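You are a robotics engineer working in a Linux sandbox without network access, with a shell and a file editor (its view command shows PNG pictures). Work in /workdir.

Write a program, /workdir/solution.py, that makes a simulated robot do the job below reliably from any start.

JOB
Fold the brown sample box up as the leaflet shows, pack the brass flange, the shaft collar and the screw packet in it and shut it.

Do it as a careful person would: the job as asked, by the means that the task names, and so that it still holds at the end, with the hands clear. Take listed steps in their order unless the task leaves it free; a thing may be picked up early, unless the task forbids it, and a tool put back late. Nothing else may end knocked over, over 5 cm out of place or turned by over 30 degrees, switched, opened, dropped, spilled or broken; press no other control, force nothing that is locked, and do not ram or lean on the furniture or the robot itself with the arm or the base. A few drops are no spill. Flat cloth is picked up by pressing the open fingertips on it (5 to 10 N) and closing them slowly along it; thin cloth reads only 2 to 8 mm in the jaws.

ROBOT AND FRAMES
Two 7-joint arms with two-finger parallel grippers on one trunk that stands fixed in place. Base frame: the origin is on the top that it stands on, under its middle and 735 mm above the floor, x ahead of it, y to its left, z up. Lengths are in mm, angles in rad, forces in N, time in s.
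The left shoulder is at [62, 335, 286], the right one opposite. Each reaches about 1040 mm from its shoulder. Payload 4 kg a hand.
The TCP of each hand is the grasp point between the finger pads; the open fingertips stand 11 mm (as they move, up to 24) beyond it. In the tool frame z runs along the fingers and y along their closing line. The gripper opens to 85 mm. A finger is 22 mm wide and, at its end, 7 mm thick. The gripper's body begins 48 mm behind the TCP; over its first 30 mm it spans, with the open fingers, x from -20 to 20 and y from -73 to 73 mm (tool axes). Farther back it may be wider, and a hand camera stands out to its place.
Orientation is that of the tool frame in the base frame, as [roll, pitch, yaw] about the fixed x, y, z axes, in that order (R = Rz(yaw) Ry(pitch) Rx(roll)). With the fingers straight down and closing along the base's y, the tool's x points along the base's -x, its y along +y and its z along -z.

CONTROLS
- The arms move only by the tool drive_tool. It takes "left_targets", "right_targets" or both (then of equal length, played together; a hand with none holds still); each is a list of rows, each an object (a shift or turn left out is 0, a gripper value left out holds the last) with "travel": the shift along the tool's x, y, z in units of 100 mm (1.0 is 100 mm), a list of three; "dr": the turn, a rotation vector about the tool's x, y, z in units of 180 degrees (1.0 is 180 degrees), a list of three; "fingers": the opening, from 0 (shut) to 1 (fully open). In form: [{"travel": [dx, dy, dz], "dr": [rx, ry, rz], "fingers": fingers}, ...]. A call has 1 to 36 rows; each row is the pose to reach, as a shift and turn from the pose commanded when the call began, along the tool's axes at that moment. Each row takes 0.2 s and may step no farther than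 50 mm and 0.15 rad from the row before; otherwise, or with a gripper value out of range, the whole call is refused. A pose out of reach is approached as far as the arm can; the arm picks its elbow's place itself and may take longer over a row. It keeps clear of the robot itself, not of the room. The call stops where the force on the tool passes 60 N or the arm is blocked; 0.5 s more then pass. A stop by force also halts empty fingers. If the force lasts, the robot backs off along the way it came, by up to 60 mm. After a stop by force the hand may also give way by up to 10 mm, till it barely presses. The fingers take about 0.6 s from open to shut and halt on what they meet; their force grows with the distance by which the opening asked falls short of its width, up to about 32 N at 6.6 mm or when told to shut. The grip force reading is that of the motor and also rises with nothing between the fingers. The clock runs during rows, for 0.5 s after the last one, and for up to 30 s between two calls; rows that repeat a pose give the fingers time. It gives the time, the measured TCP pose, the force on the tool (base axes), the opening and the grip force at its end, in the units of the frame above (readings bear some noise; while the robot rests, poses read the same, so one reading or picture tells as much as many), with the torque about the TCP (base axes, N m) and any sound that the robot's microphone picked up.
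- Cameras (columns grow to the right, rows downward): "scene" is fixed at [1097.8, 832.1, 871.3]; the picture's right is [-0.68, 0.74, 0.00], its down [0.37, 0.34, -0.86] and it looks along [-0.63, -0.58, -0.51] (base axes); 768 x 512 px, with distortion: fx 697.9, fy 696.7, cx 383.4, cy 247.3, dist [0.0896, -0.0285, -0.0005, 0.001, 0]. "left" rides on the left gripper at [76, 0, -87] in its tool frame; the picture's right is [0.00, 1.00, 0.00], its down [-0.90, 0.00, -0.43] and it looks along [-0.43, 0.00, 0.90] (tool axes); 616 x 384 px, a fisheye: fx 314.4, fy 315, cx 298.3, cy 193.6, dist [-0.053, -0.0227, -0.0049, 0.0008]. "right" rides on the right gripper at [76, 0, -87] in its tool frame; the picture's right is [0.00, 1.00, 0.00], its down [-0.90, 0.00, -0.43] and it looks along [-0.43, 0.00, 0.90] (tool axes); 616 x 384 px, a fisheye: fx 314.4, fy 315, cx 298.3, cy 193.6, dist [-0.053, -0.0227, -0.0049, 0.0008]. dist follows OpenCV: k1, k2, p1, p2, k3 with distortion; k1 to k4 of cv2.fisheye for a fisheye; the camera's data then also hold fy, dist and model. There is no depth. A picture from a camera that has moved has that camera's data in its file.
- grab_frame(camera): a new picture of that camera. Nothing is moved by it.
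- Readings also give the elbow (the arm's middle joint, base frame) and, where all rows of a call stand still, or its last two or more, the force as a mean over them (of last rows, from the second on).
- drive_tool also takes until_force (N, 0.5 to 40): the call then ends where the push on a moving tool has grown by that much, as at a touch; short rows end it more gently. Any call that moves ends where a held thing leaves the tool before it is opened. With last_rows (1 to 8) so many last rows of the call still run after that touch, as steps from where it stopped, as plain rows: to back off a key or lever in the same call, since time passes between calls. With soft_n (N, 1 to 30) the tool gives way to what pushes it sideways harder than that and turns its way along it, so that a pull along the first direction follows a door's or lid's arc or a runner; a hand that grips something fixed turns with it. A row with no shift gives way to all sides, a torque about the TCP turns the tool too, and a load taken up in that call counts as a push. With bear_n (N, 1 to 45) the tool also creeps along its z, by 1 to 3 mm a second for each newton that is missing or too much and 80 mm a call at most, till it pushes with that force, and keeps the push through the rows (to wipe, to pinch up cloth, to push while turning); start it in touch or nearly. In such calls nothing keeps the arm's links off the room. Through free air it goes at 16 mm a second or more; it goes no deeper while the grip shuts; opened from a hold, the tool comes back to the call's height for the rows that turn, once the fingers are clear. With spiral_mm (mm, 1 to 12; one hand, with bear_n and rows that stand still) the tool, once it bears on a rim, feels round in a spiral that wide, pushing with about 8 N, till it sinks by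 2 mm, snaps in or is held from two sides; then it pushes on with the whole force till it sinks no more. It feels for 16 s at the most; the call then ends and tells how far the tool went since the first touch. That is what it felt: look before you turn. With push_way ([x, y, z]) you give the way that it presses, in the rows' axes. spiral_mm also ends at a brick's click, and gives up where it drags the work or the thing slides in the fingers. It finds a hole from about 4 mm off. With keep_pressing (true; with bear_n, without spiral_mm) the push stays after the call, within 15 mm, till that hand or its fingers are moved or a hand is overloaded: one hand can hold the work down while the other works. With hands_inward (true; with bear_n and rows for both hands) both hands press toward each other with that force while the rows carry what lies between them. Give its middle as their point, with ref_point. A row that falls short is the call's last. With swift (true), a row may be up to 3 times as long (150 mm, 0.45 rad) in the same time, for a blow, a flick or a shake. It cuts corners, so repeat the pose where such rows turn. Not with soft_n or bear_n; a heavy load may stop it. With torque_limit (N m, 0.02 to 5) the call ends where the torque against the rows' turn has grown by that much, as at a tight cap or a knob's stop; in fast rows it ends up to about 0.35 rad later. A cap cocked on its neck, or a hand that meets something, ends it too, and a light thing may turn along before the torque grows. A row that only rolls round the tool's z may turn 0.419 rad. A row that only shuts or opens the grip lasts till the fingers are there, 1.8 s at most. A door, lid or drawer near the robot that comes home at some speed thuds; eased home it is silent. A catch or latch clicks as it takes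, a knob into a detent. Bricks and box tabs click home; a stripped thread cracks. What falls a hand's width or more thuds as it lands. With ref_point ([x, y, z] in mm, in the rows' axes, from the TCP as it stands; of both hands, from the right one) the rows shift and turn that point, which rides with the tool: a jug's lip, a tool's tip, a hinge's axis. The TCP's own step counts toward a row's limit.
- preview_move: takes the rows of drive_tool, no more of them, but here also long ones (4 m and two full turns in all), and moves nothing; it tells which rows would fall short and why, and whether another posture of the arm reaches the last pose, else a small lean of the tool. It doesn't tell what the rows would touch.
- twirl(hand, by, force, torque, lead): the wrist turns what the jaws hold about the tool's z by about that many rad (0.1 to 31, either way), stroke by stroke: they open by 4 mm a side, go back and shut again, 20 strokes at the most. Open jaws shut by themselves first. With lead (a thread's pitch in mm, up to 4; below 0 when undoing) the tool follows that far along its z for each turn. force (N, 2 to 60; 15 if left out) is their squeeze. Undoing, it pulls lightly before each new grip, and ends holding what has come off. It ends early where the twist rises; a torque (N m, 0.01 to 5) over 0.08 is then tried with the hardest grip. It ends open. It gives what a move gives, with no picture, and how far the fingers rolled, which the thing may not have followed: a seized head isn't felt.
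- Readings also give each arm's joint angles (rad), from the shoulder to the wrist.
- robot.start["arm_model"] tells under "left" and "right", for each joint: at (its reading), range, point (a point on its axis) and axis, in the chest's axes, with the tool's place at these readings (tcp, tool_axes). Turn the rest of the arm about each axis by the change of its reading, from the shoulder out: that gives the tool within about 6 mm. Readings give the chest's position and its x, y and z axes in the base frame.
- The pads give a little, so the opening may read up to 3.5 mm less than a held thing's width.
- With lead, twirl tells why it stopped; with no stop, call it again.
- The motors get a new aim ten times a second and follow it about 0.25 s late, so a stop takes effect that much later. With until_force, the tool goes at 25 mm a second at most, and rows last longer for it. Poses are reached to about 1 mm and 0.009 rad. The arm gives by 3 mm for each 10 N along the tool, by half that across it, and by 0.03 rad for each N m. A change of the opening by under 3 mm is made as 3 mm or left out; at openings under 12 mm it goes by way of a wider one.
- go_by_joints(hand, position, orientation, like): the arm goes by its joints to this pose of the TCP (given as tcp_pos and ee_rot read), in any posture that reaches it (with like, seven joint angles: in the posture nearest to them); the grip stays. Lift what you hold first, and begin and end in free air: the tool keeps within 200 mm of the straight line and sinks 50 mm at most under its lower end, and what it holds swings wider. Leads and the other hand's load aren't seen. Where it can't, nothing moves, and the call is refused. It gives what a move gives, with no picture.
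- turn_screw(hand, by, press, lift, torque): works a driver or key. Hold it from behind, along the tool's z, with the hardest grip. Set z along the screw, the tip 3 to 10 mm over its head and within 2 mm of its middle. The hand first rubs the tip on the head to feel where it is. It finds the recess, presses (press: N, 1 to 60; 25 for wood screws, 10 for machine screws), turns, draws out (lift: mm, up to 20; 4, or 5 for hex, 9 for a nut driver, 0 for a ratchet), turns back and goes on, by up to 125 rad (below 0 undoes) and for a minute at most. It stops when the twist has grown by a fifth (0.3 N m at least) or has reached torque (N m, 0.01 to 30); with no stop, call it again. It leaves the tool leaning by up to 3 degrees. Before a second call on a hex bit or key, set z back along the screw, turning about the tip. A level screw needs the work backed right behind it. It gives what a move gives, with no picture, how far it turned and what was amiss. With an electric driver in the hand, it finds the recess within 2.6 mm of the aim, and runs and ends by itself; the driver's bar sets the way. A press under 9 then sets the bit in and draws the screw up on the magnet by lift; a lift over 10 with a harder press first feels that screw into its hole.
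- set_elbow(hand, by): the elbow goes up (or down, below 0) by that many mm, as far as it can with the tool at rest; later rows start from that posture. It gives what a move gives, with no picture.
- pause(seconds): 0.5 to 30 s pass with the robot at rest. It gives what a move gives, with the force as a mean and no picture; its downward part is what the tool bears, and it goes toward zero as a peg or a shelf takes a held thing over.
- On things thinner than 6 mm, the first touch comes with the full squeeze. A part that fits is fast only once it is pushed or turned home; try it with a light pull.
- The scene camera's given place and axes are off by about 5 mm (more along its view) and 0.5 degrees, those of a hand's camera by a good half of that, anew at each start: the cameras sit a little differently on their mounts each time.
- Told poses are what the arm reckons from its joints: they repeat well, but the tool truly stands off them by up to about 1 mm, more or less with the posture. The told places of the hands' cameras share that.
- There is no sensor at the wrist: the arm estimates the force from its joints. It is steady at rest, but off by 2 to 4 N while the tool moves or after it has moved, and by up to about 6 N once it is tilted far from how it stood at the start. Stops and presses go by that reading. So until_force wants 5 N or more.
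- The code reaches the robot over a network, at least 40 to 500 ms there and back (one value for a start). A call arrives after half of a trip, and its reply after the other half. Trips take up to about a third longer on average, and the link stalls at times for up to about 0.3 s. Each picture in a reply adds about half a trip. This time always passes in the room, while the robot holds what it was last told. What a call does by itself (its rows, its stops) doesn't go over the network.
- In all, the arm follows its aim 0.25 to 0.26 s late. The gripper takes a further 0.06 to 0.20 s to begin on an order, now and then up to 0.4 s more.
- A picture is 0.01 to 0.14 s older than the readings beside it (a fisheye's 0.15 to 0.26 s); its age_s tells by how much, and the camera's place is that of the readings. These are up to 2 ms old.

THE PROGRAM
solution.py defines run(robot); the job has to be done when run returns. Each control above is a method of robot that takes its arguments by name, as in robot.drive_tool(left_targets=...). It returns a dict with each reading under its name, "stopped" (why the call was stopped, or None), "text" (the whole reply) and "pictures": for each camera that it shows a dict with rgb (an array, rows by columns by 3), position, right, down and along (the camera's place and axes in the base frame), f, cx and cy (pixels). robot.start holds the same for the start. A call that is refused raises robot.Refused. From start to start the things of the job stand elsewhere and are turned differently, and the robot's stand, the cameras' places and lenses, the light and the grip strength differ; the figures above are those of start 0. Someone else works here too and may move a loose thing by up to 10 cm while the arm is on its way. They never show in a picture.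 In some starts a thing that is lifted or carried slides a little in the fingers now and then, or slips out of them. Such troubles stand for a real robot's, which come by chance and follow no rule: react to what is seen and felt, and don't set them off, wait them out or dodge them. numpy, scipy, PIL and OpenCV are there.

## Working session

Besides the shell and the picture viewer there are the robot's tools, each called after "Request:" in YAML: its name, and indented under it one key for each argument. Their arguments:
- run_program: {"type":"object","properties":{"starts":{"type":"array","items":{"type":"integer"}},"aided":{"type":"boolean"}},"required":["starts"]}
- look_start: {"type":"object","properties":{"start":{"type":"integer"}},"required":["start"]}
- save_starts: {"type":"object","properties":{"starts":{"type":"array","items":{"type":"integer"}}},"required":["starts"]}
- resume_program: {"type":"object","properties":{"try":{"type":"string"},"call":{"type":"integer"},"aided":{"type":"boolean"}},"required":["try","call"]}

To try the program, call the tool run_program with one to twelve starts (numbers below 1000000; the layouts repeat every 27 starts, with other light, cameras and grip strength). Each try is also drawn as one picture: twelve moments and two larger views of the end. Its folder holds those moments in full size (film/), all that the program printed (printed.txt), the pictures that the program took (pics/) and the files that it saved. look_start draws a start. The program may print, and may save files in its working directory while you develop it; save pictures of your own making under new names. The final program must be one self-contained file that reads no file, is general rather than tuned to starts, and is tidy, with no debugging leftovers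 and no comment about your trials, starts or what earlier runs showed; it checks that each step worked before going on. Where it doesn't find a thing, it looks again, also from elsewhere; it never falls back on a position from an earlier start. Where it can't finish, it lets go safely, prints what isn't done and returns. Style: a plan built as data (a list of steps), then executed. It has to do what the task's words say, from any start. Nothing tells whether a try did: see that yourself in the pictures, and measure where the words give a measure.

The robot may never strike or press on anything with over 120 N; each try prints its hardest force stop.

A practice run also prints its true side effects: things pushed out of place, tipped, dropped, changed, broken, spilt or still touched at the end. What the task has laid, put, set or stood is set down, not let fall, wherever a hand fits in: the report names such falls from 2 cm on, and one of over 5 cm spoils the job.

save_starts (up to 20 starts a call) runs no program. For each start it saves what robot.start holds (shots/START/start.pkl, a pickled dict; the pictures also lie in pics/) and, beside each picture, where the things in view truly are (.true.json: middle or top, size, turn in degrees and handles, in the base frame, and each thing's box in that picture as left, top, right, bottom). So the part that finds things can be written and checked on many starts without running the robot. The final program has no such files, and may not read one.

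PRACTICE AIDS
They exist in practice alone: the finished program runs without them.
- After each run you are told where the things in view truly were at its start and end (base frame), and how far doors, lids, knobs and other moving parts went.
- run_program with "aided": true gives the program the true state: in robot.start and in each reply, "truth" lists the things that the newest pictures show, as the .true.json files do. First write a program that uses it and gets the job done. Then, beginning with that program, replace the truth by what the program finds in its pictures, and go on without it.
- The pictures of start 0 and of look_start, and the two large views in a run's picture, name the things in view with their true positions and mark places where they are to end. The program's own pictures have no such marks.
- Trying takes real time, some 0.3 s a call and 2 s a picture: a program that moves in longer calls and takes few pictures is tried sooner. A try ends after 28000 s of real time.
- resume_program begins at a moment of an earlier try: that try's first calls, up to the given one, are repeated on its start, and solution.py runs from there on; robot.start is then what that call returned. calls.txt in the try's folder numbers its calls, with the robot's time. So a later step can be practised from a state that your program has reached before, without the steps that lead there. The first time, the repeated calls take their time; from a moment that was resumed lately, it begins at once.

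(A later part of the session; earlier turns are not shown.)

```bash
cd /workdir/src; cat f_room.py g_plan.py
```

```text
# ---------------------------------------------------------------------------------- the room

CELL = 5
FARTHEST, TALLEST = 500.0, 275.0  # no hand goes farther ahead; no thing on the table is taller


def disc(diameter):
    return cv2.getStructuringElement(cv2.MORPH_ELLIPSE, (diameter // CELL | 1,) * 2)


def distance_to(mask):
    """Distance from each cell to the masked ones, below 0 within them."""
    if not mask.any():
        return np.full(mask.shape, 999.0)
    return (ndimage.distance_transform_edt(mask == 0) - ndimage.distance_transform_edt(mask)) * CELL


class Room:
    """The table, the robot's fixed parts and whatever stands tall, as maps of distances."""

    def __init__(self):
        self.cells = at_height(table_cells(CELL), 0)
        self.heights = np.arange(0, 500, CELL, dtype="f4")
        self.table = self.tall = np.full(self.cells.shape[:2], 999.0)
        self.field = (FARTHEST - self.cells[..., :1] + 0 * self.heights).astype("f4")
        for *centre, radius in ROBOT:
            level = (norm(self.cells[..., :2] - centre[:2])[..., None]**2).astype("f4")
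            np.minimum(self.field, np.sqrt(level + (self.heights - centre[2])**2) - radius, out=self.field)

    def learn(self, views, blank):
        """Map the table round the flat blank. What hides much of it from every side stands tall."""
        bare = self.mask(box_points({}), [blank])
        bare = cv2.morphologyEx(bare, cv2.MORPH_CLOSE, disc(130))
        for view in views:
            bare |= cv2.morphologyEx(is_table(view.colours(self.cells)).astype("u1"), cv2.MORPH_OPEN, disc(25))
        labels = ndimage.label(bare)[0]
        top = np.argwhere(labels == self.read(labels, placed([(0, 0, 0)], blank)))
        table = cv2.fillConvexPoly(np.zeros_like(bare), cv2.convexHull(top[:, ::-1].astype("i4")), 1)
        hidden = (bare == 0) & (table > 0) & (self.field[..., 0] > 25)
        self.table = -distance_to(table)
        self.tall = distance_to(cv2.morphologyEx(hidden.astype("u1"), cv2.MORPH_OPEN, disc(90)))
        beside, above = self.tall[..., None].astype("f4"), self.heights - TALLEST
        self.field = np.minimum(self.field, np.maximum(beside, above))
        self.tall = np.minimum(self.tall, FARTHEST - self.cells[..., 0])

    def index(self, points, shape):
        corner = self.cells[0, 0]
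        return tuple(np.clip(((points[..., k] - corner[k]) / CELL + 0.5).astype(int), 0, size - 1)
                     for k, size in enumerate(shape))

    def read(self, chart, points):
        return chart[self.index(points, chart.shape)]

    def mask(self, points, places):
        """The cells that these box-frame points cover at any of the places."""
        mask = np.zeros(self.cells.shape[:2], "u1")
        mask[self.index(placed(points, places), mask.shape)] = 1
        return mask

    def margin(self, hand, poses, places):
        """For each place: the least leeway of the hand at these poses, in reach and in the room."""
        frames = thinned(np.array([np.r_[wrist_of(p), 150 * p.R[:, 0], 150 * p.R[:, 2]] for p in poses]), 24)
        balls = thinned(np.vstack([hand_balls(pose) for pose in poses]), 14)
        wrists, turns = placed(frames[:, :3], places), places * (0, 0, 1)
        margin = reach_margin(hand, wrists, placed(frames[:, 3:6] / 150, turns),
                              placed(frames[:, 6:] / 150, turns)).min(1)
        for some in (balls[first::4] for first in range(4)):
            live = margin > -20
            gaps = self.read(self.field, placed(some[:, :3], places[live])) - some[:, 3]
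            margin[live] = np.minimum(margin[live], gaps.min(1))
        along = forearm_of(hand, wrists[live])[0]
        gaps = [self.read(self.field, wrists[live] - along * back).min(1) - LINK for back in (80, 160, 240)]
        margin[live] = np.min([margin[live], *gaps], 0)
        return margin


def thinned(rows, spacing):
    return rows[np.unique((rows / spacing).round(), axis=0, return_index=True)[1]]


# ------------------------------------------------------------------------------------ moving

class Arms:
    """Moves the hands and keeps track of what they were last told."""

    def __init__(self, robot, room):
        self.robot, self.room, self.reply, self.heard = robot, room, robot.start, ""
        self.told = {hand: self.measured(hand) for hand in HANDS}
        self.things = np.array([(0, 0, -999.0, 0)])  # balls over the box and the items
        self.load = {hand: np.zeros((0, 4)) for hand in HANDS}  # balls over what it holds, tool frame

    def measured(self, hand):
        axes = Rotation.from_euler("xyz", self.reply[hand + "_ee_rot"]).as_matrix()
        gap = float(np.clip(self.reply[hand + "_opening"], 0, 85))
        return Pose(np.array(self.reply[hand + "_tcp_pos"], float), axes, gap)

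    def call(self, control, **arguments):
        try:
            self.reply = getattr(self.robot, control)(**arguments)
        except self.robot.Refused as refusal:
            raise Trouble(f"{control} was refused: {refusal}")
        self.heard += "".join(line for line in self.reply["text"].split("\n") if "heard" in line)

    def move(self, hand, poses, step=46.0, **options):
        """Straight lines through the poses, in rows of at most step mm."""
        rows, last = [], self.told[hand]
        for pose in poses:
            spin = Rotation.from_matrix(last.R.T @ pose.R).as_rotvec(degrees=True)
            count = int(np.ceil(max(norm(pose.p - last.p) / step, norm(spin) / 8.5, 1) - 1e-6))
            for part in np.arange(1, count + 1) / count:
                rows.append(Pose(last.p + (pose.p - last.p) * part, last.R @ turn(spin * part), pose.gap))
            last = pose
        if rows:
            self.move(hand, rows[self.drive(hand, rows[:36], options):], step, **options)

    def drive(self, hand, rows, options):
        """One call; gives the number of rows done. Card that slides out of the fingers is no fault."""
        start = self.told[hand]
        targets = [{"travel": (start.R.T @ (row.p - start.p) / 100).tolist(),
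                    "dr": (Rotation.from_matrix(start.R.T @ row.R).as_rotvec() / np.pi).tolist(),
                    "fingers": float(np.clip(row.gap / 85, 0, 1))} for row in rows]
        self.call("drive_tool", **{hand + "_targets": targets}, **options)
        reached, stopped = self.measured(hand)._replace(gap=rows[-1].gap), self.reply["stopped"]
        short = "short by" in self.reply["text"]
        self.told[hand] = reached if stopped or short or "bear_n" in options else rows[-1]
        if stopped and "left the tool" in stopped and not len(self.load[hand]):
            return int(re.search(r"row (\d+)", stopped)[1]) - 1
        if stopped:
            raise Trouble(f"the {hand} hand was stopped: {stopped}")
        return len(rows)

    def grip(self, hand, gap):
        self.move(hand, [self.told[hand]._replace(gap=gap)])
        return self.reply[hand + "_opening"]

    def press(self, hand, force):
        """Bear straight down and keep that push until this hand is moved."""
        pose = self.told[hand]
        self.move(hand, [pose] * 3, bear_n=force, keep_pressing=True, push_way=(pose.R.T @ -UP).tolist())

    def wait(self, seconds):
        self.call("pause", seconds=seconds)

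    def picture(self, camera):
        return self.robot.grab_frame(camera=camera)["pictures"][camera]

    def balls(self, hand, pose=None):
        pose = pose or self.told[hand]
        load = self.load[hand]
        return np.r_[arm_balls(hand, pose), np.c_[pose.p + load[:, :3] @ pose.R.T, load[:, 3]]]

    def leeway(self, hand, poses):
        """Least distances along the poses: from the arm's limits, the room, the things, the other arm."""
        balls = np.vstack([self.balls(hand, pose) for pose in poses])
        frames = np.array([(wrist_of(pose), pose.R[:, 0], pose.R[:, 2]) for pose in poses])
        low = balls[balls[:, 2] <= max(balls[:, 2].min(), self.things[:, 2].max() + 60)]
        off_base = balls[norm(balls[:, :2] - SHOULDER[hand][:2]) > 130 * (balls[:, 3] == LINK)]
        return np.array([reach_margin(hand, *frames.swapaxes(0, 1)).min(),
                         (self.room.read(self.room.field, off_base) - off_base[:, 3]).min(),
                         ball_gap(low, self.things), ball_gap(balls, self.balls(OTHER[hand]))])

    def route(self, hand, goal):
        """The shortest of some routes to goal that is as clear as its ends are, or None."""
        start = self.told[hand]
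        at_start, at_goal = self.leeway(hand, [start]), self.leeway(hand, [goal])
        if at_goal[3] < -5:
            return None
        needed = np.min([at_start, at_goal, (6, 12, 10, 20)], 0) - 2

        def detours(pose, other):
            shifts = [UP * 50, UP * 110] + [heading(a) * r for a in range(0, 360, 45) for r in (60, 130)]
            bearing, radius = bearing_of(hand, pose), norm((wrist_of(pose) - SHOULDER[hand])[:2])
            poses = [pose._replace(p=pose.p + shift) for shift in shifts]
            poses += [upright(hand, bearing, z, roll, radius) for z in {max(pose.p[2], 130), OVERHEAD}
                      for roll in (roll_of(hand, pose), roll_of(hand, other), 90, -90)]
            poses = [via._replace(gap=goal.gap) for via in poses]
            return [pose] + [via for via in poses if (self.leeway(hand, glide(hand, pose, via)) >= needed).all()]

        def length(vias):
            return norm(np.diff([pose.p for pose in (start, *vias, goal)], axis=0)).sum()

        direct = glide(hand, start, goal)
        if (self.leeway(hand, direct) >= needed).all():
            return direct
        for first, last in sorted(product(detours(start, goal), detours(goal, start)), key=length):
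            middle = glide(hand, first, last)
            if (self.leeway(hand, middle) >= needed).all():
                return glide(hand, start, first) + middle + glide(hand, last, goal)
        return None

    def travel(self, hand, goal):
        """Through free air to goal. The other hand steps aside if it is in the way."""
        self.make_room(hand, [goal], 0)
        route = self.route(hand, goal)
        if not route:
            self.make_room(hand, glide(hand, self.told[hand], goal), 120)
            route = self.route(hand, goal)
        if not route:
            raise Trouble(f"no free way for the {hand} hand")
        self.move(hand, route)
        self.raise_elbow(hand)

    def make_room(self, hand, poses, gap):
        """Take the other hand to its own side if it is nearer than gap to these poses of this one."""
        other, busy = OTHER[hand], np.vstack([self.balls(hand, pose) for pose in poses])
        if ball_gap(busy, self.balls(other)) >= gap:
            return
        roll = np.clip(roll_of(other, self.told[other]), -90, 90)
        for z, bearing in product((150, OVERHEAD), (0, 20, 40)):
            rest = upright(other, bearing * SIDE[other], z, roll, 290)
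            if self.leeway(other, [rest]).min() > 10 and ball_gap(busy, self.balls(other, rest)) > 30:
                route = self.route(other, rest)
                if route:
                    return self.move(other, route)

    def raise_elbow(self, hand):
        wrist = wrist_of(self.told[hand])
        if norm(wrist - FOREARM * forearm_of(hand, wrist)[0] - self.reply[hand + "_elbow"]) > 50:
            self.call("set_elbow", hand=hand, by=300)

    def unfold(self, hand):
        """From the start posture to the one that all strokes assume: elbow up and leaning forward."""
        pose = self.told[hand]
        self.move(hand, [raised(pose, max(0, OVERHEAD - pose.p[2]))])
        self.travel(hand, upright(hand, bearing_of(hand, pose), OVERHEAD, roll_of(hand, pose)))
        self.travel(hand, upright(hand, 35 * SIDE[hand], OVERHEAD, 35 * SIDE[hand]))
        joints = self.reply[hand + "_joint angles"]
        if joints[1] < 0 or abs(joints[2]) > 0.3:
            self.call("go_by_joints", hand=hand, position=self.reply[hand + "_tcp_pos"],
                      orientation=self.reply[hand + "_ee_rot"], like=[-0.6, 0.1, 0, 1.7, 0, 1.3, -0.6])
            self.told[hand] = self.measured(hand)


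# ------------------------------------------------------------------- where the box should lie

LATTICE = grid(np.arange(80, 321, 20), np.arange(-180, 181, 20), np.arange(-180, 180, 10))
PLACES = LATTICE.reshape(-1, 3)
PINCH_COST = 500.0  # taking hold of the box counts as much as sliding it this far
Slide = namedtuple("Slide", "hand grip places")  # no grip: the flat blank is dragged


def apart(a, b):
    """How far two places differ, about in mm at the box's rim."""
    return np.hypot(norm((a - b)[..., :2]), 2.5 * wrap((a - b)[..., 2]))


def nearest_place(place):
    return int(np.argmin(apart(PLACES, place)))


def shortfall(margin):
    """The cost of a margin: none when it is ample, steep when it is nearly or quite used up."""
    return 5 * np.maximum(16 - margin, 0)**2 + 3000 * (margin < 0)


def pinches(angles):
    """Box-frame poses that take an upright side wall between the fingers."""
    return [tip(76 * s, 0, 26, aim(camera)) for side, s in (("right side", 1), ("left side", -1))
            if angles.get(side) for camera in (90, -90)]


def way_margins(room, ways, places):
    """For each way, each hand as the working one and each place: the least leeway of both arms."""
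    known, margins = {}, np.zeros((len(ways), 2, len(places)))

    def margin_of(hand, poses):
        key = hand, np.array([np.r_[pose.p, pose.R[:, 0]] for pose in poses]).tobytes()
        if key not in known:
            known[key] = room.margin(hand, poses, places)
        return known[key]

    def arm_line(hand, poses, where):
        wrists = placed(thinned(np.array([wrist_of(pose) for pose in poses]), 70), where)[..., :2]
        return np.concatenate([SHOULDER[hand][:2] + (wrists - SHOULDER[hand][:2]) * part
                               for part in (0.55, 0.7, 0.85)], 1), wrists

    for (i, way), (j, worker) in product(enumerate(ways), enumerate(HANDS)):
        roles = (worker, poses_of(way, "work")), (OTHER[worker], poses_of(way, "hold"))
        borne = [tip_of(stroke.poses[-1]) for stroke in way if stroke.press or stroke.dwell]
        margin = np.min([margin_of(*role) for role in roles]
                        + [room.read(room.table, placed(borne, places)).min(1) - 5], 0)
        live = margin > -20
        (line_a, wrists_a), (line_b, wrists_b) = (arm_line(*role, places[live]) for role in roles)
        for a, b in (line_a, line_b), (line_a, wrists_b), (wrists_a, line_b):
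            margin[live] = np.minimum(margin[live], norm(a[:, :, None] - b[:, None]).min((1, 2)) - 100)
        margins[i, j] = margin
    return margins


def box_margin(room, angles, places):
    """How well the box lies at each place: on the table, and clear of all that stands there."""
    points = thinned(box_points(angles), 15)
    standing = placed(np.r_[points[points[:, 2] > 8], [(0, 0, 30)]], places)
    weight = placed([(0, 0, 0), (0, 50, 0)], places)
    return np.min([room.read(room.field, standing).min(1), room.read(room.table, weight).min(1) - 45,
                   room.read(room.tall, placed(points, places)).min(1)], 0)


class Planner:
    """Finds the places for all folds that need the least sliding, working back from the last fold."""

    def __init__(self, room, folds, place):
        self.room, self.costs, self.grips, self.onward = room, {}, {}, {}
        later = self.work_back(folds, range(2, len(folds)), np.zeros(len(PLACES)))
        orders = folds, [folds[1], folds[0], *folds[2:]]  # either side wall may come first
        best = min(orders, key=lambda order: self.work_back(order, (0, 1), later)[nearest_place(place)])
        self.work_back(best, (0, 1), later)

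    def work_back(self, folds, steps, cost):
        self.folds, self.before = folds, [{}]
        for fold in folds:
            self.before.append({**self.before[-1], **fold.angles})
        for k in reversed(steps):
            key = k, folds[k].name
            if key not in self.costs:
                self.costs[key] = shortfall(self.fold_margins(k, PLACES).max((0, 1)))
            cost = self.spread(k, cost + self.costs[key])
        return cost

    def fold_margins(self, k, places):
        stages = [part_way(*self.before[k:k + 2], part) for part in (0.3, 1)]
        lying = np.min([box_margin(self.room, angles, places) for angles in stages], 0)
        margins = np.tile(lying, (len(self.folds[k].ways), 2, 1))
        live = lying > -20
        margins[..., live] = np.minimum(way_margins(self.room, self.folds[k].ways, places[live]), lying[live])
        return margins

    def spread(self, k, cost):
        """The cost of each place, if the box may first be slid from there to a cheaper one."""
        count, angles = len(PLACES), self.before[k]
        grips = self.grips[k] = list(product(HANDS, pinches(angles))) or [(None, None)]
        under_robot = self.room.read(self.room.field, placed(thinned(box_points(angles), 25), PLACES)).min(1)
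        toll = 1 + shortfall(box_margin(self.room, angles, PLACES) + 6) / 100 + (under_robot < 0)
        nodes, goal = np.arange(count).reshape(LATTICE.shape[:3]), count * (len(grips) + 1)
        edges = [(np.full(count, goal), np.arange(count), cost + 1)]
        for layer, (hand, grip) in enumerate(grips, 1):
            margin = self.room.margin(hand, [grip._replace(gap=30)], PLACES) if grip else np.full(count, 99)
            free = np.flatnonzero(margin > 2)
            edges.append((free, free + layer * count, PINCH_COST / 2 + shortfall(margin[free]) / 4))
            for step in [step for step in product((-1, 0, 1), repeat=3) if step > (0, 0, 0)]:
                other = np.roll(nodes, step, (0, 1, 2)).ravel()[free]
                length = apart(PLACES[free], PLACES[other])
                ok = (margin[other] > 2) & (length < 40) & bool(grip or not step[2])
                price = length * np.maximum(toll[free], toll[other]) * (1 if grip else 5)
                edges.append((free[ok] + layer * count, other[ok] + layer * count, price[ok]))
        a, b, price = (np.concatenate(part) for part in zip(*edges))
        graph = sparse.csr_matrix((price, (a, b)), (goal + 1,) * 2)
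        total, self.onward[k] = dijkstra(graph, directed=False, indices=goal, return_predecessors=True)
        return total[:count]

    def slides(self, k, place):
        """The slides that take the box from place to where fold k is best made."""
        node, slides, last_layer = nearest_place(place), [], 0
        while self.onward[k][node] >= 0:
            layer, spot = divmod(node, len(PLACES))
            if layer and not last_layer:
                slides.append(Slide(*self.grips[k][layer - 1], []))
            if layer:
                slides[-1].places.append(PLACES[spot])
            node, last_layer = self.onward[k][node], layer
        return slides

    def nudge(self, k, place):
        """A slide to the nearest of the places that were weighed."""
        goal = PLACES[nearest_place(place)]
        return Slide(*max(self.grips[k], key=lambda option: option[1] is None or self.room.margin(
            option[0], [option[1]], np.array([place, goal])).min()), [goal])

    def swept(self, steps, place):
        """Distance of each table cell from all that the box covers in these folds, and where it ends."""
        mask = self.room.mask(box_points(self.before[steps.start]), [place])
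        for k in steps:
            places = [place] + [spot for slide in self.slides(k, place) for spot in slide.places]
            mask, place = mask | self.room.mask(box_points(self.before[k]), places), places[-1]
        return distance_to(mask), place
```

```bash
cd /workdir/src; cat h_job.py i_run.py
```

```text
# --------------------------------------------------------------------------------- the items

# In an item's frame the fingers close along y and the wrist leans toward x.
# widths: across y, and across x if that differs; slot: its place in the box frame
Item = namedtuple("Item", "widths radius slot most_lean")
ITEMS = {
    "brass flange": Item((28,), 22, (-41, 17, 0), 30),
    "shaft collar": Item((40,), 20, (42, 17, 180), 30),
    "screw packet": Item((55, 36), 30, (0, -24, 90), 20),
}
Grasp = namedtuple("Grasp", "hand pose width lean")
LIFT, HOVER = 28, 80


def grasps(item, most_lean, sides):
    """Ways to take an item, in its frame and with the fingers open; the most upright come first."""
    for lean, (side, width), hand, camera in product(range(0, most_lean + 1, 10), enumerate(item.widths[:sides]),
                                                     HANDS, (0, 180)):
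        pose = tip(0, 0, 6 + 9 * sin(lean), aim(camera, 0, lean), gap=width)
        yield Grasp(hand, carried(pose, (0, 0, 90 * side))._replace(gap=width + 26), width, lean)


def item_balls(name, place, z=9):
    rim_points = heading(np.arange(0, 360, 45.0)) * (ITEMS[name].radius - 9)
    return np.c_[placed(rim_points + UP * z, place), np.full(8, 9.0)]


def within(inner, outer):
    """A place that is given in the frame of another place, in the base frame."""
    return np.r_[placed([(*inner[:2], 0)], outer)[0, :2], inner[2] + outer[2]]


# ----------------------------------------------------------------------------------- the job

class Job:
    def __init__(self, robot):
        self.room = Room()
        self.arms = Arms(robot, self.room)
        self.mounts = {camera: np.zeros(6) for camera in HANDS}
        self.place, self.angles, self.items, self.packed = None, {}, {}, []
        self.overviews, self.planner = [], None

    # looking

    def view(self, camera):
        in_the_way = np.vstack([ROBOT] + [self.arms.balls(hand) for hand in HANDS])
        return View(camera, self.arms.picture(camera), self.mounts, in_the_way)

    def note_things(self, but=None):
        points = placed(box_points(self.angles, 12), self.place)
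        balls = [item_balls(name, place) for name, place in self.items.items() if name != but]
        self.arms.things = np.vstack([np.c_[points, np.full(len(points), 2.0)], *balls])

    def look_at(self, hand, spot, bearing):
        """A view of a spot on the table, from as near to that bearing as the hand can go."""
        options = [carried(Pose(np.array([back, 0, z]), aim(0), 85.0), (*spot[:2], bearing + turned))
                   for turned, back, z in sorted(product(range(-180, 180, 20), (30, 80, 140), (165, 210, OVERHEAD)),
                                                 key=lambda o: abs(o[0]) + o[1] / 2 + o[2] / 2)]
        for pose in options:
            if self.arms.leeway(hand, [pose])[:3].min() > 12:
                self.arms.travel(hand, pose)
                return self.view(hand)
        raise Trouble(f"the {hand} hand finds no place to look from")

    def look_round(self, attempt):
        return [self.look_at(hand, within((0, 30, 0), self.place), SIDE[hand] * (80, 20, 130)[attempt % 3])
                for hand in HANDS]

    def locate(self, views, old=None, new=None):
        """Find the box anew, if need be from other sides; gives how far off it was."""
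        fit = fit_fold(views, self.place, self.angles, old, new or {})
        for attempt in range(4):
            if sound(fit):
                moved, self.place, self.angles = apart(fit.place, self.place), fit.place, fit.angles
                self.note_things()
                return moved
            views = self.look_round(attempt)
            place = search_box(views, fit.angles, self.place, 120, 40)
            fit = fit_fold(views, place, self.angles, old, new or {})
        raise Trouble("the box is not to be seen")

    def find(self, name, views=()):
        """Find an item near where it was, else by looking there from other sides, else anywhere."""
        for attempt in range(4):
            if name in self.items:
                cells = grid(*[np.arange(c - 150, c + 150, 2) for c in self.items[name][:2]])
                if attempt or not views:
                    hand = "left" if self.items[name][1] > 0 else "right"
                    views = [self.look_at(hand, self.items[name], SIDE[hand] * (0, 60, -60, 120)[attempt])]
            if attempt == 3 or name not in self.items:
                views, cells = views if attempt == 0 and views else self.overview(attempt), table_cells(2)
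            found = find_item(name, views, cells)
            if found is not None:
                self.items[name] = found
                self.note_things()
                return found
        raise Trouble(f"the {name} is not to be seen")

    def overview(self, attempt):
        views = []
        for bearing, roll in (35, 35), (-30, 30 - 35 * attempt):
            for hand in HANDS:
                self.arms.travel(hand, upright(hand, SIDE[hand] * bearing, OVERHEAD, SIDE[hand] * roll))
                views.append(self.view(hand))
        return views

    # getting ready

    def unfold_arms(self):
        for hand in sorted(HANDS, key=lambda hand: SIDE[hand] * self.arms.told[hand].p[1]):
            self.arms.unfold(hand)

    def survey(self):
        for attempt in range(3):
            self.overviews = self.overview(attempt)
            fit = fit_box(self.overviews, search_box(self.overviews[2:], {}, (180, 0, 0), 300, 180), {})
            if len(fit.found) > 100 and len(fit.missed) < 0.5 * len(fit.found):
                self.place = fit.place
                self.room.learn(self.overviews, self.place)
                for name in ITEMS:
                    self.find(name, self.overviews)
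                return
        raise Trouble("the blank is not to be seen")

    def calibrate(self):
        """Learn from the flat blank how the hands' cameras sit on their mounts."""
        views = self.look_round(1) + self.look_round(0)
        self.place = fit_box(views[-2:], search_box(views[-2:], {}, self.place, 120, 40), {}).place
        views += [view for view in self.overviews if apart(fit_box([view], self.place, {}).place, self.place) < 12]
        fit = fit_box(views, self.place, {}, (10, 5, 3, 3), HANDS)
        if not sound(fit) or len(fit.missed) > 0.1 * len(fit.found):
            for mount in self.mounts.values():
                mount[:] = 0
            raise Trouble("the views of the blank disagree")
        self.place = fit.place
        self.note_things()

    def lay_out(self):
        self.planner = Planner(self.room, FOLDS, self.place)

    # moving the box

    def bring(self, k):
        """Slide the box to where fold k can be made; gives the best way and the working hand."""
        for attempt in range(10):
            self.clear_table(k)
            margins = self.planner.fold_margins(k, self.place[None])[..., 0]
            slides = self.planner.slides(k, self.place)
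            flat = not self.planner.before[k]
            if margins.max() > (8 if flat else 3) - attempt and (attempt or flat or not slides):
                ways = self.planner.folds[k].ways
                i, j = np.unravel_index(np.argmax(margins.clip(None, 14)), margins.shape)
                return ways[i], HANDS[j]
            for slide in slides or [self.planner.nudge(k, self.place)]:
                (self.slide if slide.grip else self.drag)(slide)
        raise Trouble("the box cannot be brought within reach")

    def slide(self, slide):
        """Pinch a side wall and slide the box along these places."""
        arms, hand, grip = self.arms, slide.hand, slide.grip
        above = raised(grip, HOVER)._replace(gap=36.0)
        arms.travel(hand, carried(above, self.place))
        if self.locate([self.view(hand)]) > 8:
            raise Trouble("the box has been moved")
        path = [carried(grip, place) for place in slide.places]
        arms.make_room(hand, path, 130)
        arms.travel(hand, carried(above, self.place))
        arms.move(hand, [carried(raised(above, z - HOVER), self.place) for z in (30, 15, 0)])
        if arms.grip(hand, 0) > 9:
            raise Trouble("the fingers caught more than the side wall")
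        arms.move(hand, path + path[-1:], step=30)
        self.place = slide.places[-1]
        arms.grip(hand, 26)
        arms.move(hand, [raised(arms.told[hand], HOVER)])
        self.note_things()
        self.locate(self.look_round(0))

    def drag(self, slide):
        """Draw the flat blank a stretch toward its goal with a fingertip, which slips about as far."""
        way = slide.places[-1][:2] - self.place[:2]
        stroke = np.r_[way * min(1.7, 110 / norm(way)), 0]
        spots = placed(at_height(grid(np.arange(-50, 51, 10), np.arange(-110, 211, 20)), 0).reshape(-1, 3), self.place)
        lever = spots - placed([(0, 35, 0)], self.place)
        cost = (np.abs(np.cross(lever, stroke)[:, 2]) - 0.15 * lever @ stroke) / norm(stroke)
        starts = np.repeat(spots - stroke / 5, 12, 0) + np.outer(np.tile(np.arange(0, 360, 30), len(spots)), UP)
        options = []
        for hand, lean, camera in product(HANDS, (0, 20), (0, 180)):
            pose = tip(0, 0, CARD + 5 + 11 * sin(lean), aim(camera, 0, lean))
            margin = np.min([self.room.margin(hand, [pose, raised(pose, HOVER)], starts + stroke * part)
                             for part in (0, 0.5, 1)], 0)
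            margin[self.room.read(self.room.table, at_height(starts + stroke, 0)) < 10] = -99
            total = np.repeat(cost, 12) + lean / 4 + shortfall(margin + 4)
            options.append((total.min(), hand, carried(pose, starts[np.argmin(total)])))
        _, hand, pose = min(options, key=lambda option: option[0])
        self.arms.make_room(hand, [pose, pose._replace(p=pose.p + stroke)], 30)
        self.arms.travel(hand, raised(pose, HOVER))
        self.arms.move(hand, [raised(pose, 15), pose])
        self.arms.press(hand, 10)
        down = self.arms.told[hand]
        self.arms.move(hand, [down._replace(p=down.p + stroke)], step=12, bear_n=10,
                       push_way=(down.R.T @ -UP).tolist())
        self.arms.move(hand, [raised(self.arms.told[hand], HOVER)])
        views = self.look_round(0)
        self.place = search_box(views, {}, self.place + 0.6 * stroke, 80, 32)
        self.locate(views)

    # moving the items

    def picks(self, name, most_lean, sides):
        """Grasps that reach the item where it lies, each with the item's yaw that suits it best."""
        item, (x, y, yaw) = ITEMS[name], self.items[name]
        places = np.array([(x, y, yaw + a) for a in range(0, 360, 180 if len(item.widths) > 1 else 15)])
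        self.note_things(but=name)
        things = self.arms.things[self.arms.things[:, 2] > 6]
        for grasp in grasps(item, most_lean, sides):
            margins = self.reach_of(grasp, places)
            for i in np.flatnonzero(margins > 0):
                margins[i] = min(margins[i], ball_gap(hand_balls(carried(grasp.pose, places[i])), things) + 8)
            if margins.max() > 5:
                yield grasp, places[np.argmax(margins)]

    def transfer(self, name, grasp, source, target, floor):
        arms, hand, (x, y, yaw) = self.arms, grasp.hand, self.items[name]
        arms.travel(hand, carried(raised(grasp.pose, HOVER), source))
        found = self.find(name, [self.view(hand)])
        turned = wrap(2 * (found[2] - yaw)) / 2
        if norm(found[:2] - (x, y)) > 12 or abs(turned) > 12:
            raise Trouble(f"the {name} has been moved")
        source = np.r_[found[:2], source[2] + turned]
        self.note_things(but=name)
        arms.travel(hand, carried(raised(grasp.pose, HOVER), source))
        arms.move(hand, [carried(raised(grasp.pose, z), source) for z in (30, 12, 4, 0)])
        if not -6 < arms.grip(hand, 0) - grasp.width < 4:
            raise Trouble(f"the {name} is not rightly in the fingers")
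        pose, balls = arms.told[hand], item_balls(name, source)
        arms.load[hand] = np.c_[(balls[:, :3] - pose.p) @ pose.R, balls[:, 3]]
        down = carried(raised(grasp.pose, floor + 0.5), target)._replace(gap=0.0)
        try:
            arms.move(hand, [raised(pose, LIFT)])
            arms.travel(hand, raised(down, 54 if floor else LIFT))
            arms.move(hand, [raised(down, z) for z in (20, 8, 3, 0)])
        finally:
            self.items[name] = np.r_[tip_of(arms.told[hand])[:2], target[2]]
        held_to_the_end = arms.reply[hand + "_opening"] > grasp.width - 8
        arms.load[hand] = np.zeros((0, 4))
        arms.move(hand, [down._replace(gap=grasp.width + 8.0)] * 3)
        arms.move(hand, [raised(arms.told[hand], HOVER)])
        arms.grip(hand, grasp.pose.gap)
        if norm(self.find(name, [self.view(hand)])[:2] - target[:2]) > 12 or not held_to_the_end:
            raise Trouble(f"the {name} did not arrive")

    def reach_of(self, grasp, places):
        return self.room.margin(grasp.hand, [grasp.pose, raised(grasp.pose, HOVER)], places)

    def effort(self, grasp, places):
        """Leaning, reaching across or back and having little leeway all count against a grasp."""
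        return (3 * grasp.lean + 2 * np.maximum(0, -SIDE[grasp.hand] * places[:, 1])
                + 2 * np.maximum(0, 120 - places[:, 0]) + shortfall(self.reach_of(grasp, places) - 2))

    def park(self, name, swept, tray):
        """Move an item to a spot that the box will not cover and from which it can go into the tray."""
        item = ITEMS[name]
        free = (swept > item.radius + 48) & (self.room.table > 50) & (self.room.field[..., 2] > 55)
        for other in set(self.items) - {name}:
            free &= norm(self.room.cells[..., :2] - self.items[other][:2]) > 90
        cells = self.room.cells[::4, ::4][free[::4, ::4]]
        spots = (cells[:, None] + np.outer(np.arange(0, 360, 30), UP)).reshape(-1, 3)
        later = np.min([self.effort(grasp, spots) + self.effort(grasp, within(item.slot, tray)[None])
                        for grasp in grasps(item, item.most_lean, 1)], 0)
        options = []
        for grasp, source in self.picks(name, 50, 2):
            cost = (self.effort(grasp, source[None]) + norm(spots[:, :2] - source[:2]) / 2
                    + self.effort(grasp, spots) + later)
            options.append((cost.min(), grasp, source, spots[np.argmin(cost)]))
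        if not options:
            raise Trouble(f"the {name} is out of reach")
        self.transfer(name, *min(options, key=lambda option: option[0])[1:], 0)

    def clear_table(self, k):
        swept, tray = self.planner.swept(range(k, TRAY_FOLDS), self.place)
        for name in sorted(set(ITEMS) - set(self.packed), key=lambda name: -self.items[name][0]):
            if self.room.read(swept, at_height(self.items[name], 0)) < ITEMS[name].radius + 28:
                self.park(name, swept, tray)

    # the steps

    def fold(self, k):
        self.perform(*self.bring(k))
        self.judge(k)

    def perform(self, way, worker):
        arms = self.arms
        hands = {"hold": OTHER[worker], "work": worker}
        self.hover(hands, way)
        if self.locate([self.view(hand) for hand in HANDS]) > 8:
            raise Trouble("the box has been moved")
        self.hover(hands, way)
        arms.heard = ""
        for stroke in way:
            arms.move(hands[stroke.role], [carried(pose, self.place) for pose in stroke.poses], stroke.step)
            if stroke.press:
                arms.press(hands[stroke.role], stroke.press)
            if stroke.dwell:
                arms.wait(stroke.dwell)

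    def hover(self, hands, way):
        goals = {hand: carried(poses_of(way, role)[0], self.place) for role, hand in hands.items()}
        for hand in [*goals] * 2:
            if norm(self.arms.told[hand].p - goals[hand].p) > 8 or norm(self.arms.told[hand].R[:, 0] - goals[hand].R[:, 0]) > 0.1:
                self.arms.travel(hand, goals[hand])
        if any(norm(self.arms.told[hand].p - goal.p) > 8 for hand, goal in goals.items()):
            raise Trouble("the hands are in each other's way")

    def judge(self, k):
        """See how far the creases of this fold have come."""
        fold = self.planner.folds[k]
        self.locate([self.view(hand) for hand in HANDS], self.planner.before[k], fold.angles)
        for name, least in fold.least.items():
            if self.angles[name] < least:
                raise Trouble(f"the {name} stands at {self.angles[name]:.0f} degrees only")

    def pack(self, name):
        item = ITEMS[name]
        for _ in range(2):
            target = within(item.slot, self.place)
            options = [(self.effort(grasp, np.array([source, target])).sum(), grasp, source)
                       for grasp, source in self.picks(name, item.most_lean, 1)
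                       if self.reach_of(grasp, target[None]) > 3]
            if options:
                self.transfer(name, *min(options, key=lambda option: option[0])[1:], target, CARD)
                return self.packed.append(name)
            self.park(name, *self.planner.swept(range(TRAY_FOLDS, TRAY_FOLDS), self.place))
        raise Trouble(f"no hand can take the {name} to its place")

    def recover(self):
        """Set down or let go of whatever is held, and lift both hands clear."""
        arms = self.arms
        for hand in HANDS:
            pose = arms.measured(hand)
            arms.told[hand], arms.load[hand] = pose, np.zeros((0, 4))
            if tip_of(pose)[2] < 110:
                arms.grip(hand, min(85, pose.gap + 12))
                arms.move(hand, [raised(arms.told[hand], 120 - tip_of(pose)[2])], step=20)


TRIES = 4
PLAN = [
    ("unfold the arms", Job.unfold_arms),
    ("find the blank and the items", Job.survey),
    ("check the cameras", Job.calibrate),
    ("choose where to fold", Job.lay_out),
    *[(f"fold the {FOLDS[k].name}", Job.fold, k) for k in range(TRAY_FOLDS)],
    *[(f"pack the {name}", Job.pack, name) for name in ITEMS],
    *[(f"fold the {FOLDS[k].name}", Job.fold, k) for k in range(TRAY_FOLDS, len(FOLDS))],
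]


def run(robot):
    job = Job(robot)
    for number, (what, step, *arguments) in enumerate(PLAN):
        for _ in range(TRIES):
            try:
                step(job, *arguments)
                break
            except Trouble as trouble:
                print(f"Trying to {what}: {trouble}.")
                job.recover()
        else:
            print("Not done:", "; ".join(entry[0] for entry in PLAN[number:]))
            return
    print("The box is folded, packed and shut.")
```

```bash
cd /workdir/src; cat dev.py x1.py; cat ../my/vw.py ../my/ld.py; nproc; free -g
```

```text
# ---- dev hooks
import pickle, time
np.set_printoptions(precision=1, suppress=True, linewidth=200)
LOG=open('log.txt','w'); REC=[]; TRUTH={}; D={'step':'','calls':0,'t0':time.time()}
def log(*a): print(*a,file=LOG,flush=True)
def short(n): return ''.join(w[0] for w in n.split())
class Spy:
    def __init__(s,r): s._r=r; s.Refused=r.Refused; s.start=r.start
    def __getattr__(s,n):
        def f(**k):
            r=getattr(s._r,n)(**k); D['calls']+=1; D['t']=r.get('t',D.get('t'))
            if n=='grab_frame':
                D['truth']=r.get('truth') or []
                for t in D['truth']: TRUTH[t['name'].replace('brown sample box ','')]=t
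            else:
                if r['stopped']: log('   STOP',D['calls'],n,r['stopped'][:90])
                if 'short by' in r['text']: log('   SHORT',D['calls'],[l for l in r['text'].split('\n') if 'short by' in l][0][:160])
                if 'heard' in r['text']: log('   HEARD',D['calls'],[l for l in r['text'].split('\n') if 'heard' in l][0][:80])
                if n=='set_elbow': D['elbows']=D.get('elbows',0)+1
                if n=='go_by_joints': log('  ',n,k['hand'],np.round(r[k['hand']+'_joint angles'],2).tolist())
                for h in HANDS:
                    q=np.array(r[h+'_joint angles'])
                    if h+'_targets' in k:
                        if q[1]<0.03 or abs(q[6])>2.9 or abs(q[4])>2.6 or abs(q[2])>1.3: log('   JOINTS',D['calls'],h,q.round(2).tolist())
                        D['fmax']=max(D.get('fmax',0),norm(np.array(r[h+'_wrist_force'])))
            return r
        return f
def true_angles(): return {n:t['now'] for n,t in TRUTH.items() if 'now' in t}
_view=Job.view
def view(s,c):
    v=_view(s,c); v.n=len(REC)
    REC.append(dict(camera=c,pic={k:x for k,x in v.picture.items() if k!='rgb'},jpg=cv2.imencode('.png',v.picture['rgb'])[1],truth=D['truth'],step=D['step'],place=s.place,angles=dict(s.angles),items=dict(s.items),mounts={k:m.copy() for k,m in s.mounts.items()},balls=v.in_the_way,call=D['calls']))
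    return v
Job.view=view
def err(s):
    b=TRUTH.get('brown sample box')
    return np.r_[s.place[:2]-b['centre'][:2],wrap(s.place[2]-b['yaw'])] if b else ''
_fit=fit_box
def fit_box(*a,**k):
    f=_fit(*a,**k); D['fits']=D.get('fits','')+f' {len(f.found)}/{len(f.missed)}/{f.spread:.2f}'; return f
def wrap_method(name,after):
    f=getattr(Job,name)
    def g(s,*a):
        r=f(s,*a); after(s,r,*a); return r
    g.__name__=name; setattr(Job,name,g)
def fits(): return D.pop('fits','')
wrap_method('locate',lambda s,r,v,*sh: log('  loc',D['calls'],f'v{len(REC)-1}',s.place,'err',err(s),f'moved {r:.1f}',fits()))
wrap_method('find',lambda s,r,n,v=(): log('  find',D['calls'],f'v{len(REC)-1}',n[6:],r,'err',r[:2]-TRUTH[n]['centre'][:2] if n in TRUTH else '',wrap(2*(r[2]-TRUTH[n]['yaw']+90))/2 if 'pack' in n and n in TRUTH else ''))
wrap_method('calibrate',lambda s,r: log('  cal',s.place,'err',err(s),fits(),s.mounts['left'].round(2).tolist(),s.mounts['right'].round(2).tolist()))
wrap_method('survey',lambda s,r: log('  survey',s.place,'err',err(s),fits()))
wrap_method('bring',lambda s,r,k: log('  way',D['calls'],[w is r[0] for w in s.planner.folds[k].ways].index(True),r[1],'margin %.0f'%s.planner.fold_margins(k,s.place[None]).max()))
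_judge=Job.judge
def judge(s,fold):
    try: _judge(s,fold)
    finally: log('  true',{short(n):int(a) for n,a in true_angles().items() if abs(a)>2},'\n  mine',{short(n):int(a) for n,a in s.angles.items()},'fmax %.0f'%D.pop('fmax',0))
Job.judge=judge
def before(name,text):
    f=getattr(Job,name)
    def g(s,*a): log('  '+name,D['calls'],text(s,*a)); return f(s,*a)
    setattr(Job,name,g)
before('transfer',lambda s,n,g,a,b,fl:f'{n[6:]} {g.hand} lean {g.lean} w {g.width} {a} -> {b}')
before('slide',lambda s,sl:f'{sl.hand} {sl.grip.p[0]:.0f} n={len(sl.places)} -> {sl.places[-1]}')
before('drag',lambda s,sl:f'-> {sl.places[-1]}')
STATES={}
def staged(i,what,f):
    def g(job,*a):
        D['step']=what; log(f"{what} [call {D['calls']} t={D.get('t',0):.0f} real={time.time()-D['t0']:.0f}]")
        STATES[D['calls']]=pickle.dumps((i,{k:v for k,v in job.__dict__.items() if k not in('room','arms','planner','overviews')},{h:tuple(p) for h,p in job.arms.told.items()},D.get('plan'),TRUTH))
        pickle.dump(STATES,open('states.pkl','wb'))
        if what==STOP_AT: raise SystemExit
        try: r=getattr(job,f.__name__)(*a)
        except Trouble as e: log('  TROUBLE',D['calls'],str(e)[:90]); raise
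        if f.__name__=='lay_out':
            p=job.planner; pickle.dump((job.room.table.astype('f4'),job.room.tall.astype('f4'),job.room.field.astype('f2'),[f.name for f in p.folds],p.onward),open('plan.pkl','wb'))
        return r
    return g
STOP_AT=None
PLAN=[(w,staged(i,w,f),*a) for i,(w,f,*a) in enumerate(PLAN)]
_run=run
def run(robot):
    try: _run(Spy(robot))
    except SystemExit: pass
    finally: pickle.dump(REC,open('rec.pkl','wb'))
def resume0(robot,run,v,call):
    r=pickle.load(open(f'/workdir/runs/{run}/rec.pkl','rb'))[v]; j=Job(Spy(robot)); j.place,j.angles,j.items=r['place'],r['angles'],r['items']; j.mounts.update(r['mounts']); j.note_things(); D['calls']=call; return j
def resume(robot,run,call,replan=False):
    i,state,told,plan,truth=pickle.loads(pickle.load(open(f'/workdir/runs/{run}/states.pkl','rb'))[call]); TRUTH.update(truth)
    j=Job(Spy(robot)); j.__dict__.update(state); j.arms.told={h:Pose(*p) for h,p in told.items()}; D['calls']=call; D['plan']=plan or run; j.note_things()
    j.room.table,j.room.tall,field,names,onward=pickle.load(open(f"/workdir/runs/{D['plan']}/plan.pkl",'rb')); j.room.field=field.astype('f4')
    p=j.planner=Planner.__new__(Planner); p.room,p.costs,p.grips,p.onward=j.room,{},{},onward
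    folds=[next(f for f in FOLDS if f.name==n) for n in names]; p.work_back(folds,(),0)
    for k in range(len(folds)): p.grips[k]=list(product(HANDS,pinches(p.before[k]))) or [(None,None)]
    if replan: p.work_back(folds,range(max(0,PLAN[i][2] if 'fold the' in PLAN[i][0] else TRAY_FOLDS),len(folds)),np.zeros(len(PLACES)))
    return j,i
def go_on(run_name,call,stop=None,replan=False):
    def run(robot):
        global Job,PLAN,STOP_AT
        j,i=resume(robot,run_name,call,replan); Job=lambda r:j; PLAN=PLAN[i:]; STOP_AT=stop
        try: _run(None)
        except SystemExit: pass
        finally: pickle.dump(REC,open('rec.pkl','wb'))
    return run
def ang(): return ' '.join(f'{short(n)}={a:.0f}' for n,a in true_angles().items() if abs(a)>.4)
def tplace(): b=TRUTH['brown sample box']; return np.r_[b['centre'][:2],b['yaw']]
def watch(j,k,fine=(),upto=None,pick=None):
    ways=FOLDS[k].ways; m=way_margins(j.room,ways,j.place[None])[...,0]; i,w=pick or np.unravel_index(np.argmax(m.clip(None,14)),m.shape)
    way=ways[i]; A=j.arms; hands={'work':HANDS[w],'hold':HANDS[1-w]}; j.hover(hands,way); log(FOLDS[k].name,len(ways),i,w,'%.0f'%m.max())
    play(j,hands,way[:upto],fine); return hands
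def play(j,hands,way,fine=()):
    A=j.arms; old={}
    for n,st in enumerate(way):
        h=hands[st.role]; P=[carried(p,j.place) for p in st.poses]
        for part in ([[p] for p in P] if n in fine else [P]):
            try: A.move(h,part,st.step)
            except Trouble as e: log('TROUBLE',str(e)[:60])
            F=turn(-UP*j.place[2])@A.reply[h+'_wrist_force']; o=A.reply[h+'_opening']; t=in_box_frame(tip_of(A.measured(h)),j.place)
            if st.role=='work' or not st.press:
                j.view(hands['work']); now={short(a):round(b) for a,b in true_angles().items()}; now['|']=str(tplace().astype(int))
                log(f"#{D['calls']} s{n}{st.role[0]} v{len(REC)-1}",t.round().astype(int),'F',F.round().astype(int),f'o{o:.0f}',' '.join(f'{a}={b}' for a,b in now.items() if old.get(a,0)!=b)); old=now
        if st.press: A.press(h,st.press)
        if st.dwell: A.wait(st.dwell)
def saving(f):
    def run(robot):
        try: f(robot)
        finally: pickle.dump(REC,open('rec.pkl','wb'))
    return run
TRIES=2
@saving
def run(robot):
    j=resume0(robot,'050_start24',15,184); j.angles.update(FOLDS[5].angles); j.locate([j.view(h) for h in HANDS])
    watch(j,6); j.judge(FOLDS[6])
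    watch(j,7,fine=(1,3)); j.judge(FOLDS[7])
import sys; A=sys.argv[1:]; sys.argv=sys.argv[:1]
exec(open('/workdir/my/ld.py').read())
R=rec(A[0]); ims=[]
for a in A[1:]:
    im=bgr(R[int(a)]); cv2.putText(im,a,(8,24),0,.8,(0,255,255),2); ims.append(im)
n=2 if len(ims)<=4 else 3
while len(ims)%n: ims.append(0*ims[0])
cv2.imwrite('/workdir/my/a.png',np.vstack([np.hstack(ims[i:i+n]) for i in range(0,len(ims),n)]))
import sys,time,pickle,json,glob,os
sys.path.insert(0,'/workdir/my')
from cam import load
from top import things
from mont import mont
for f in sorted(glob.glob('/workdir/src/[a-h]_*.py')): exec(compile(open(f).read(),f,'exec'))
np.set_printoptions(precision=1,suppress=True,linewidth=170)
def survey(run):
    M={c:np.zeros(6) for c in('left','right','scene')}
    return [View(c,p,M,np.vstack([ROBOT]+[arm_balls(h,Pose(*told[h])) for h in HANDS])) for c,p,tr,told in pickle.load(open(f'/workdir/runs/{run}/survey.pkl','rb'))]
def rec(run): return pickle.load(open(glob.glob(f'/workdir/runs/{run}*/rec.pkl')[0],'rb'))
def V(r,M=None):
    v=View(r['camera'],dict(r['pic'],rgb=cv2.imdecode(r['jpg'],1)),M or r['mounts'],r['balls']); v.r=r; return v
def bgr(r): return cv2.imdecode(r['jpg'],1)[...,::-1].copy()
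def tr(r): return {t['name'].replace('brown sample box ',''):t for t in r['truth']}
2
               total        used        free      shared  buff/cache   available
Mem:               3           0           3           0           0           3
Swap:              0           0           0
```

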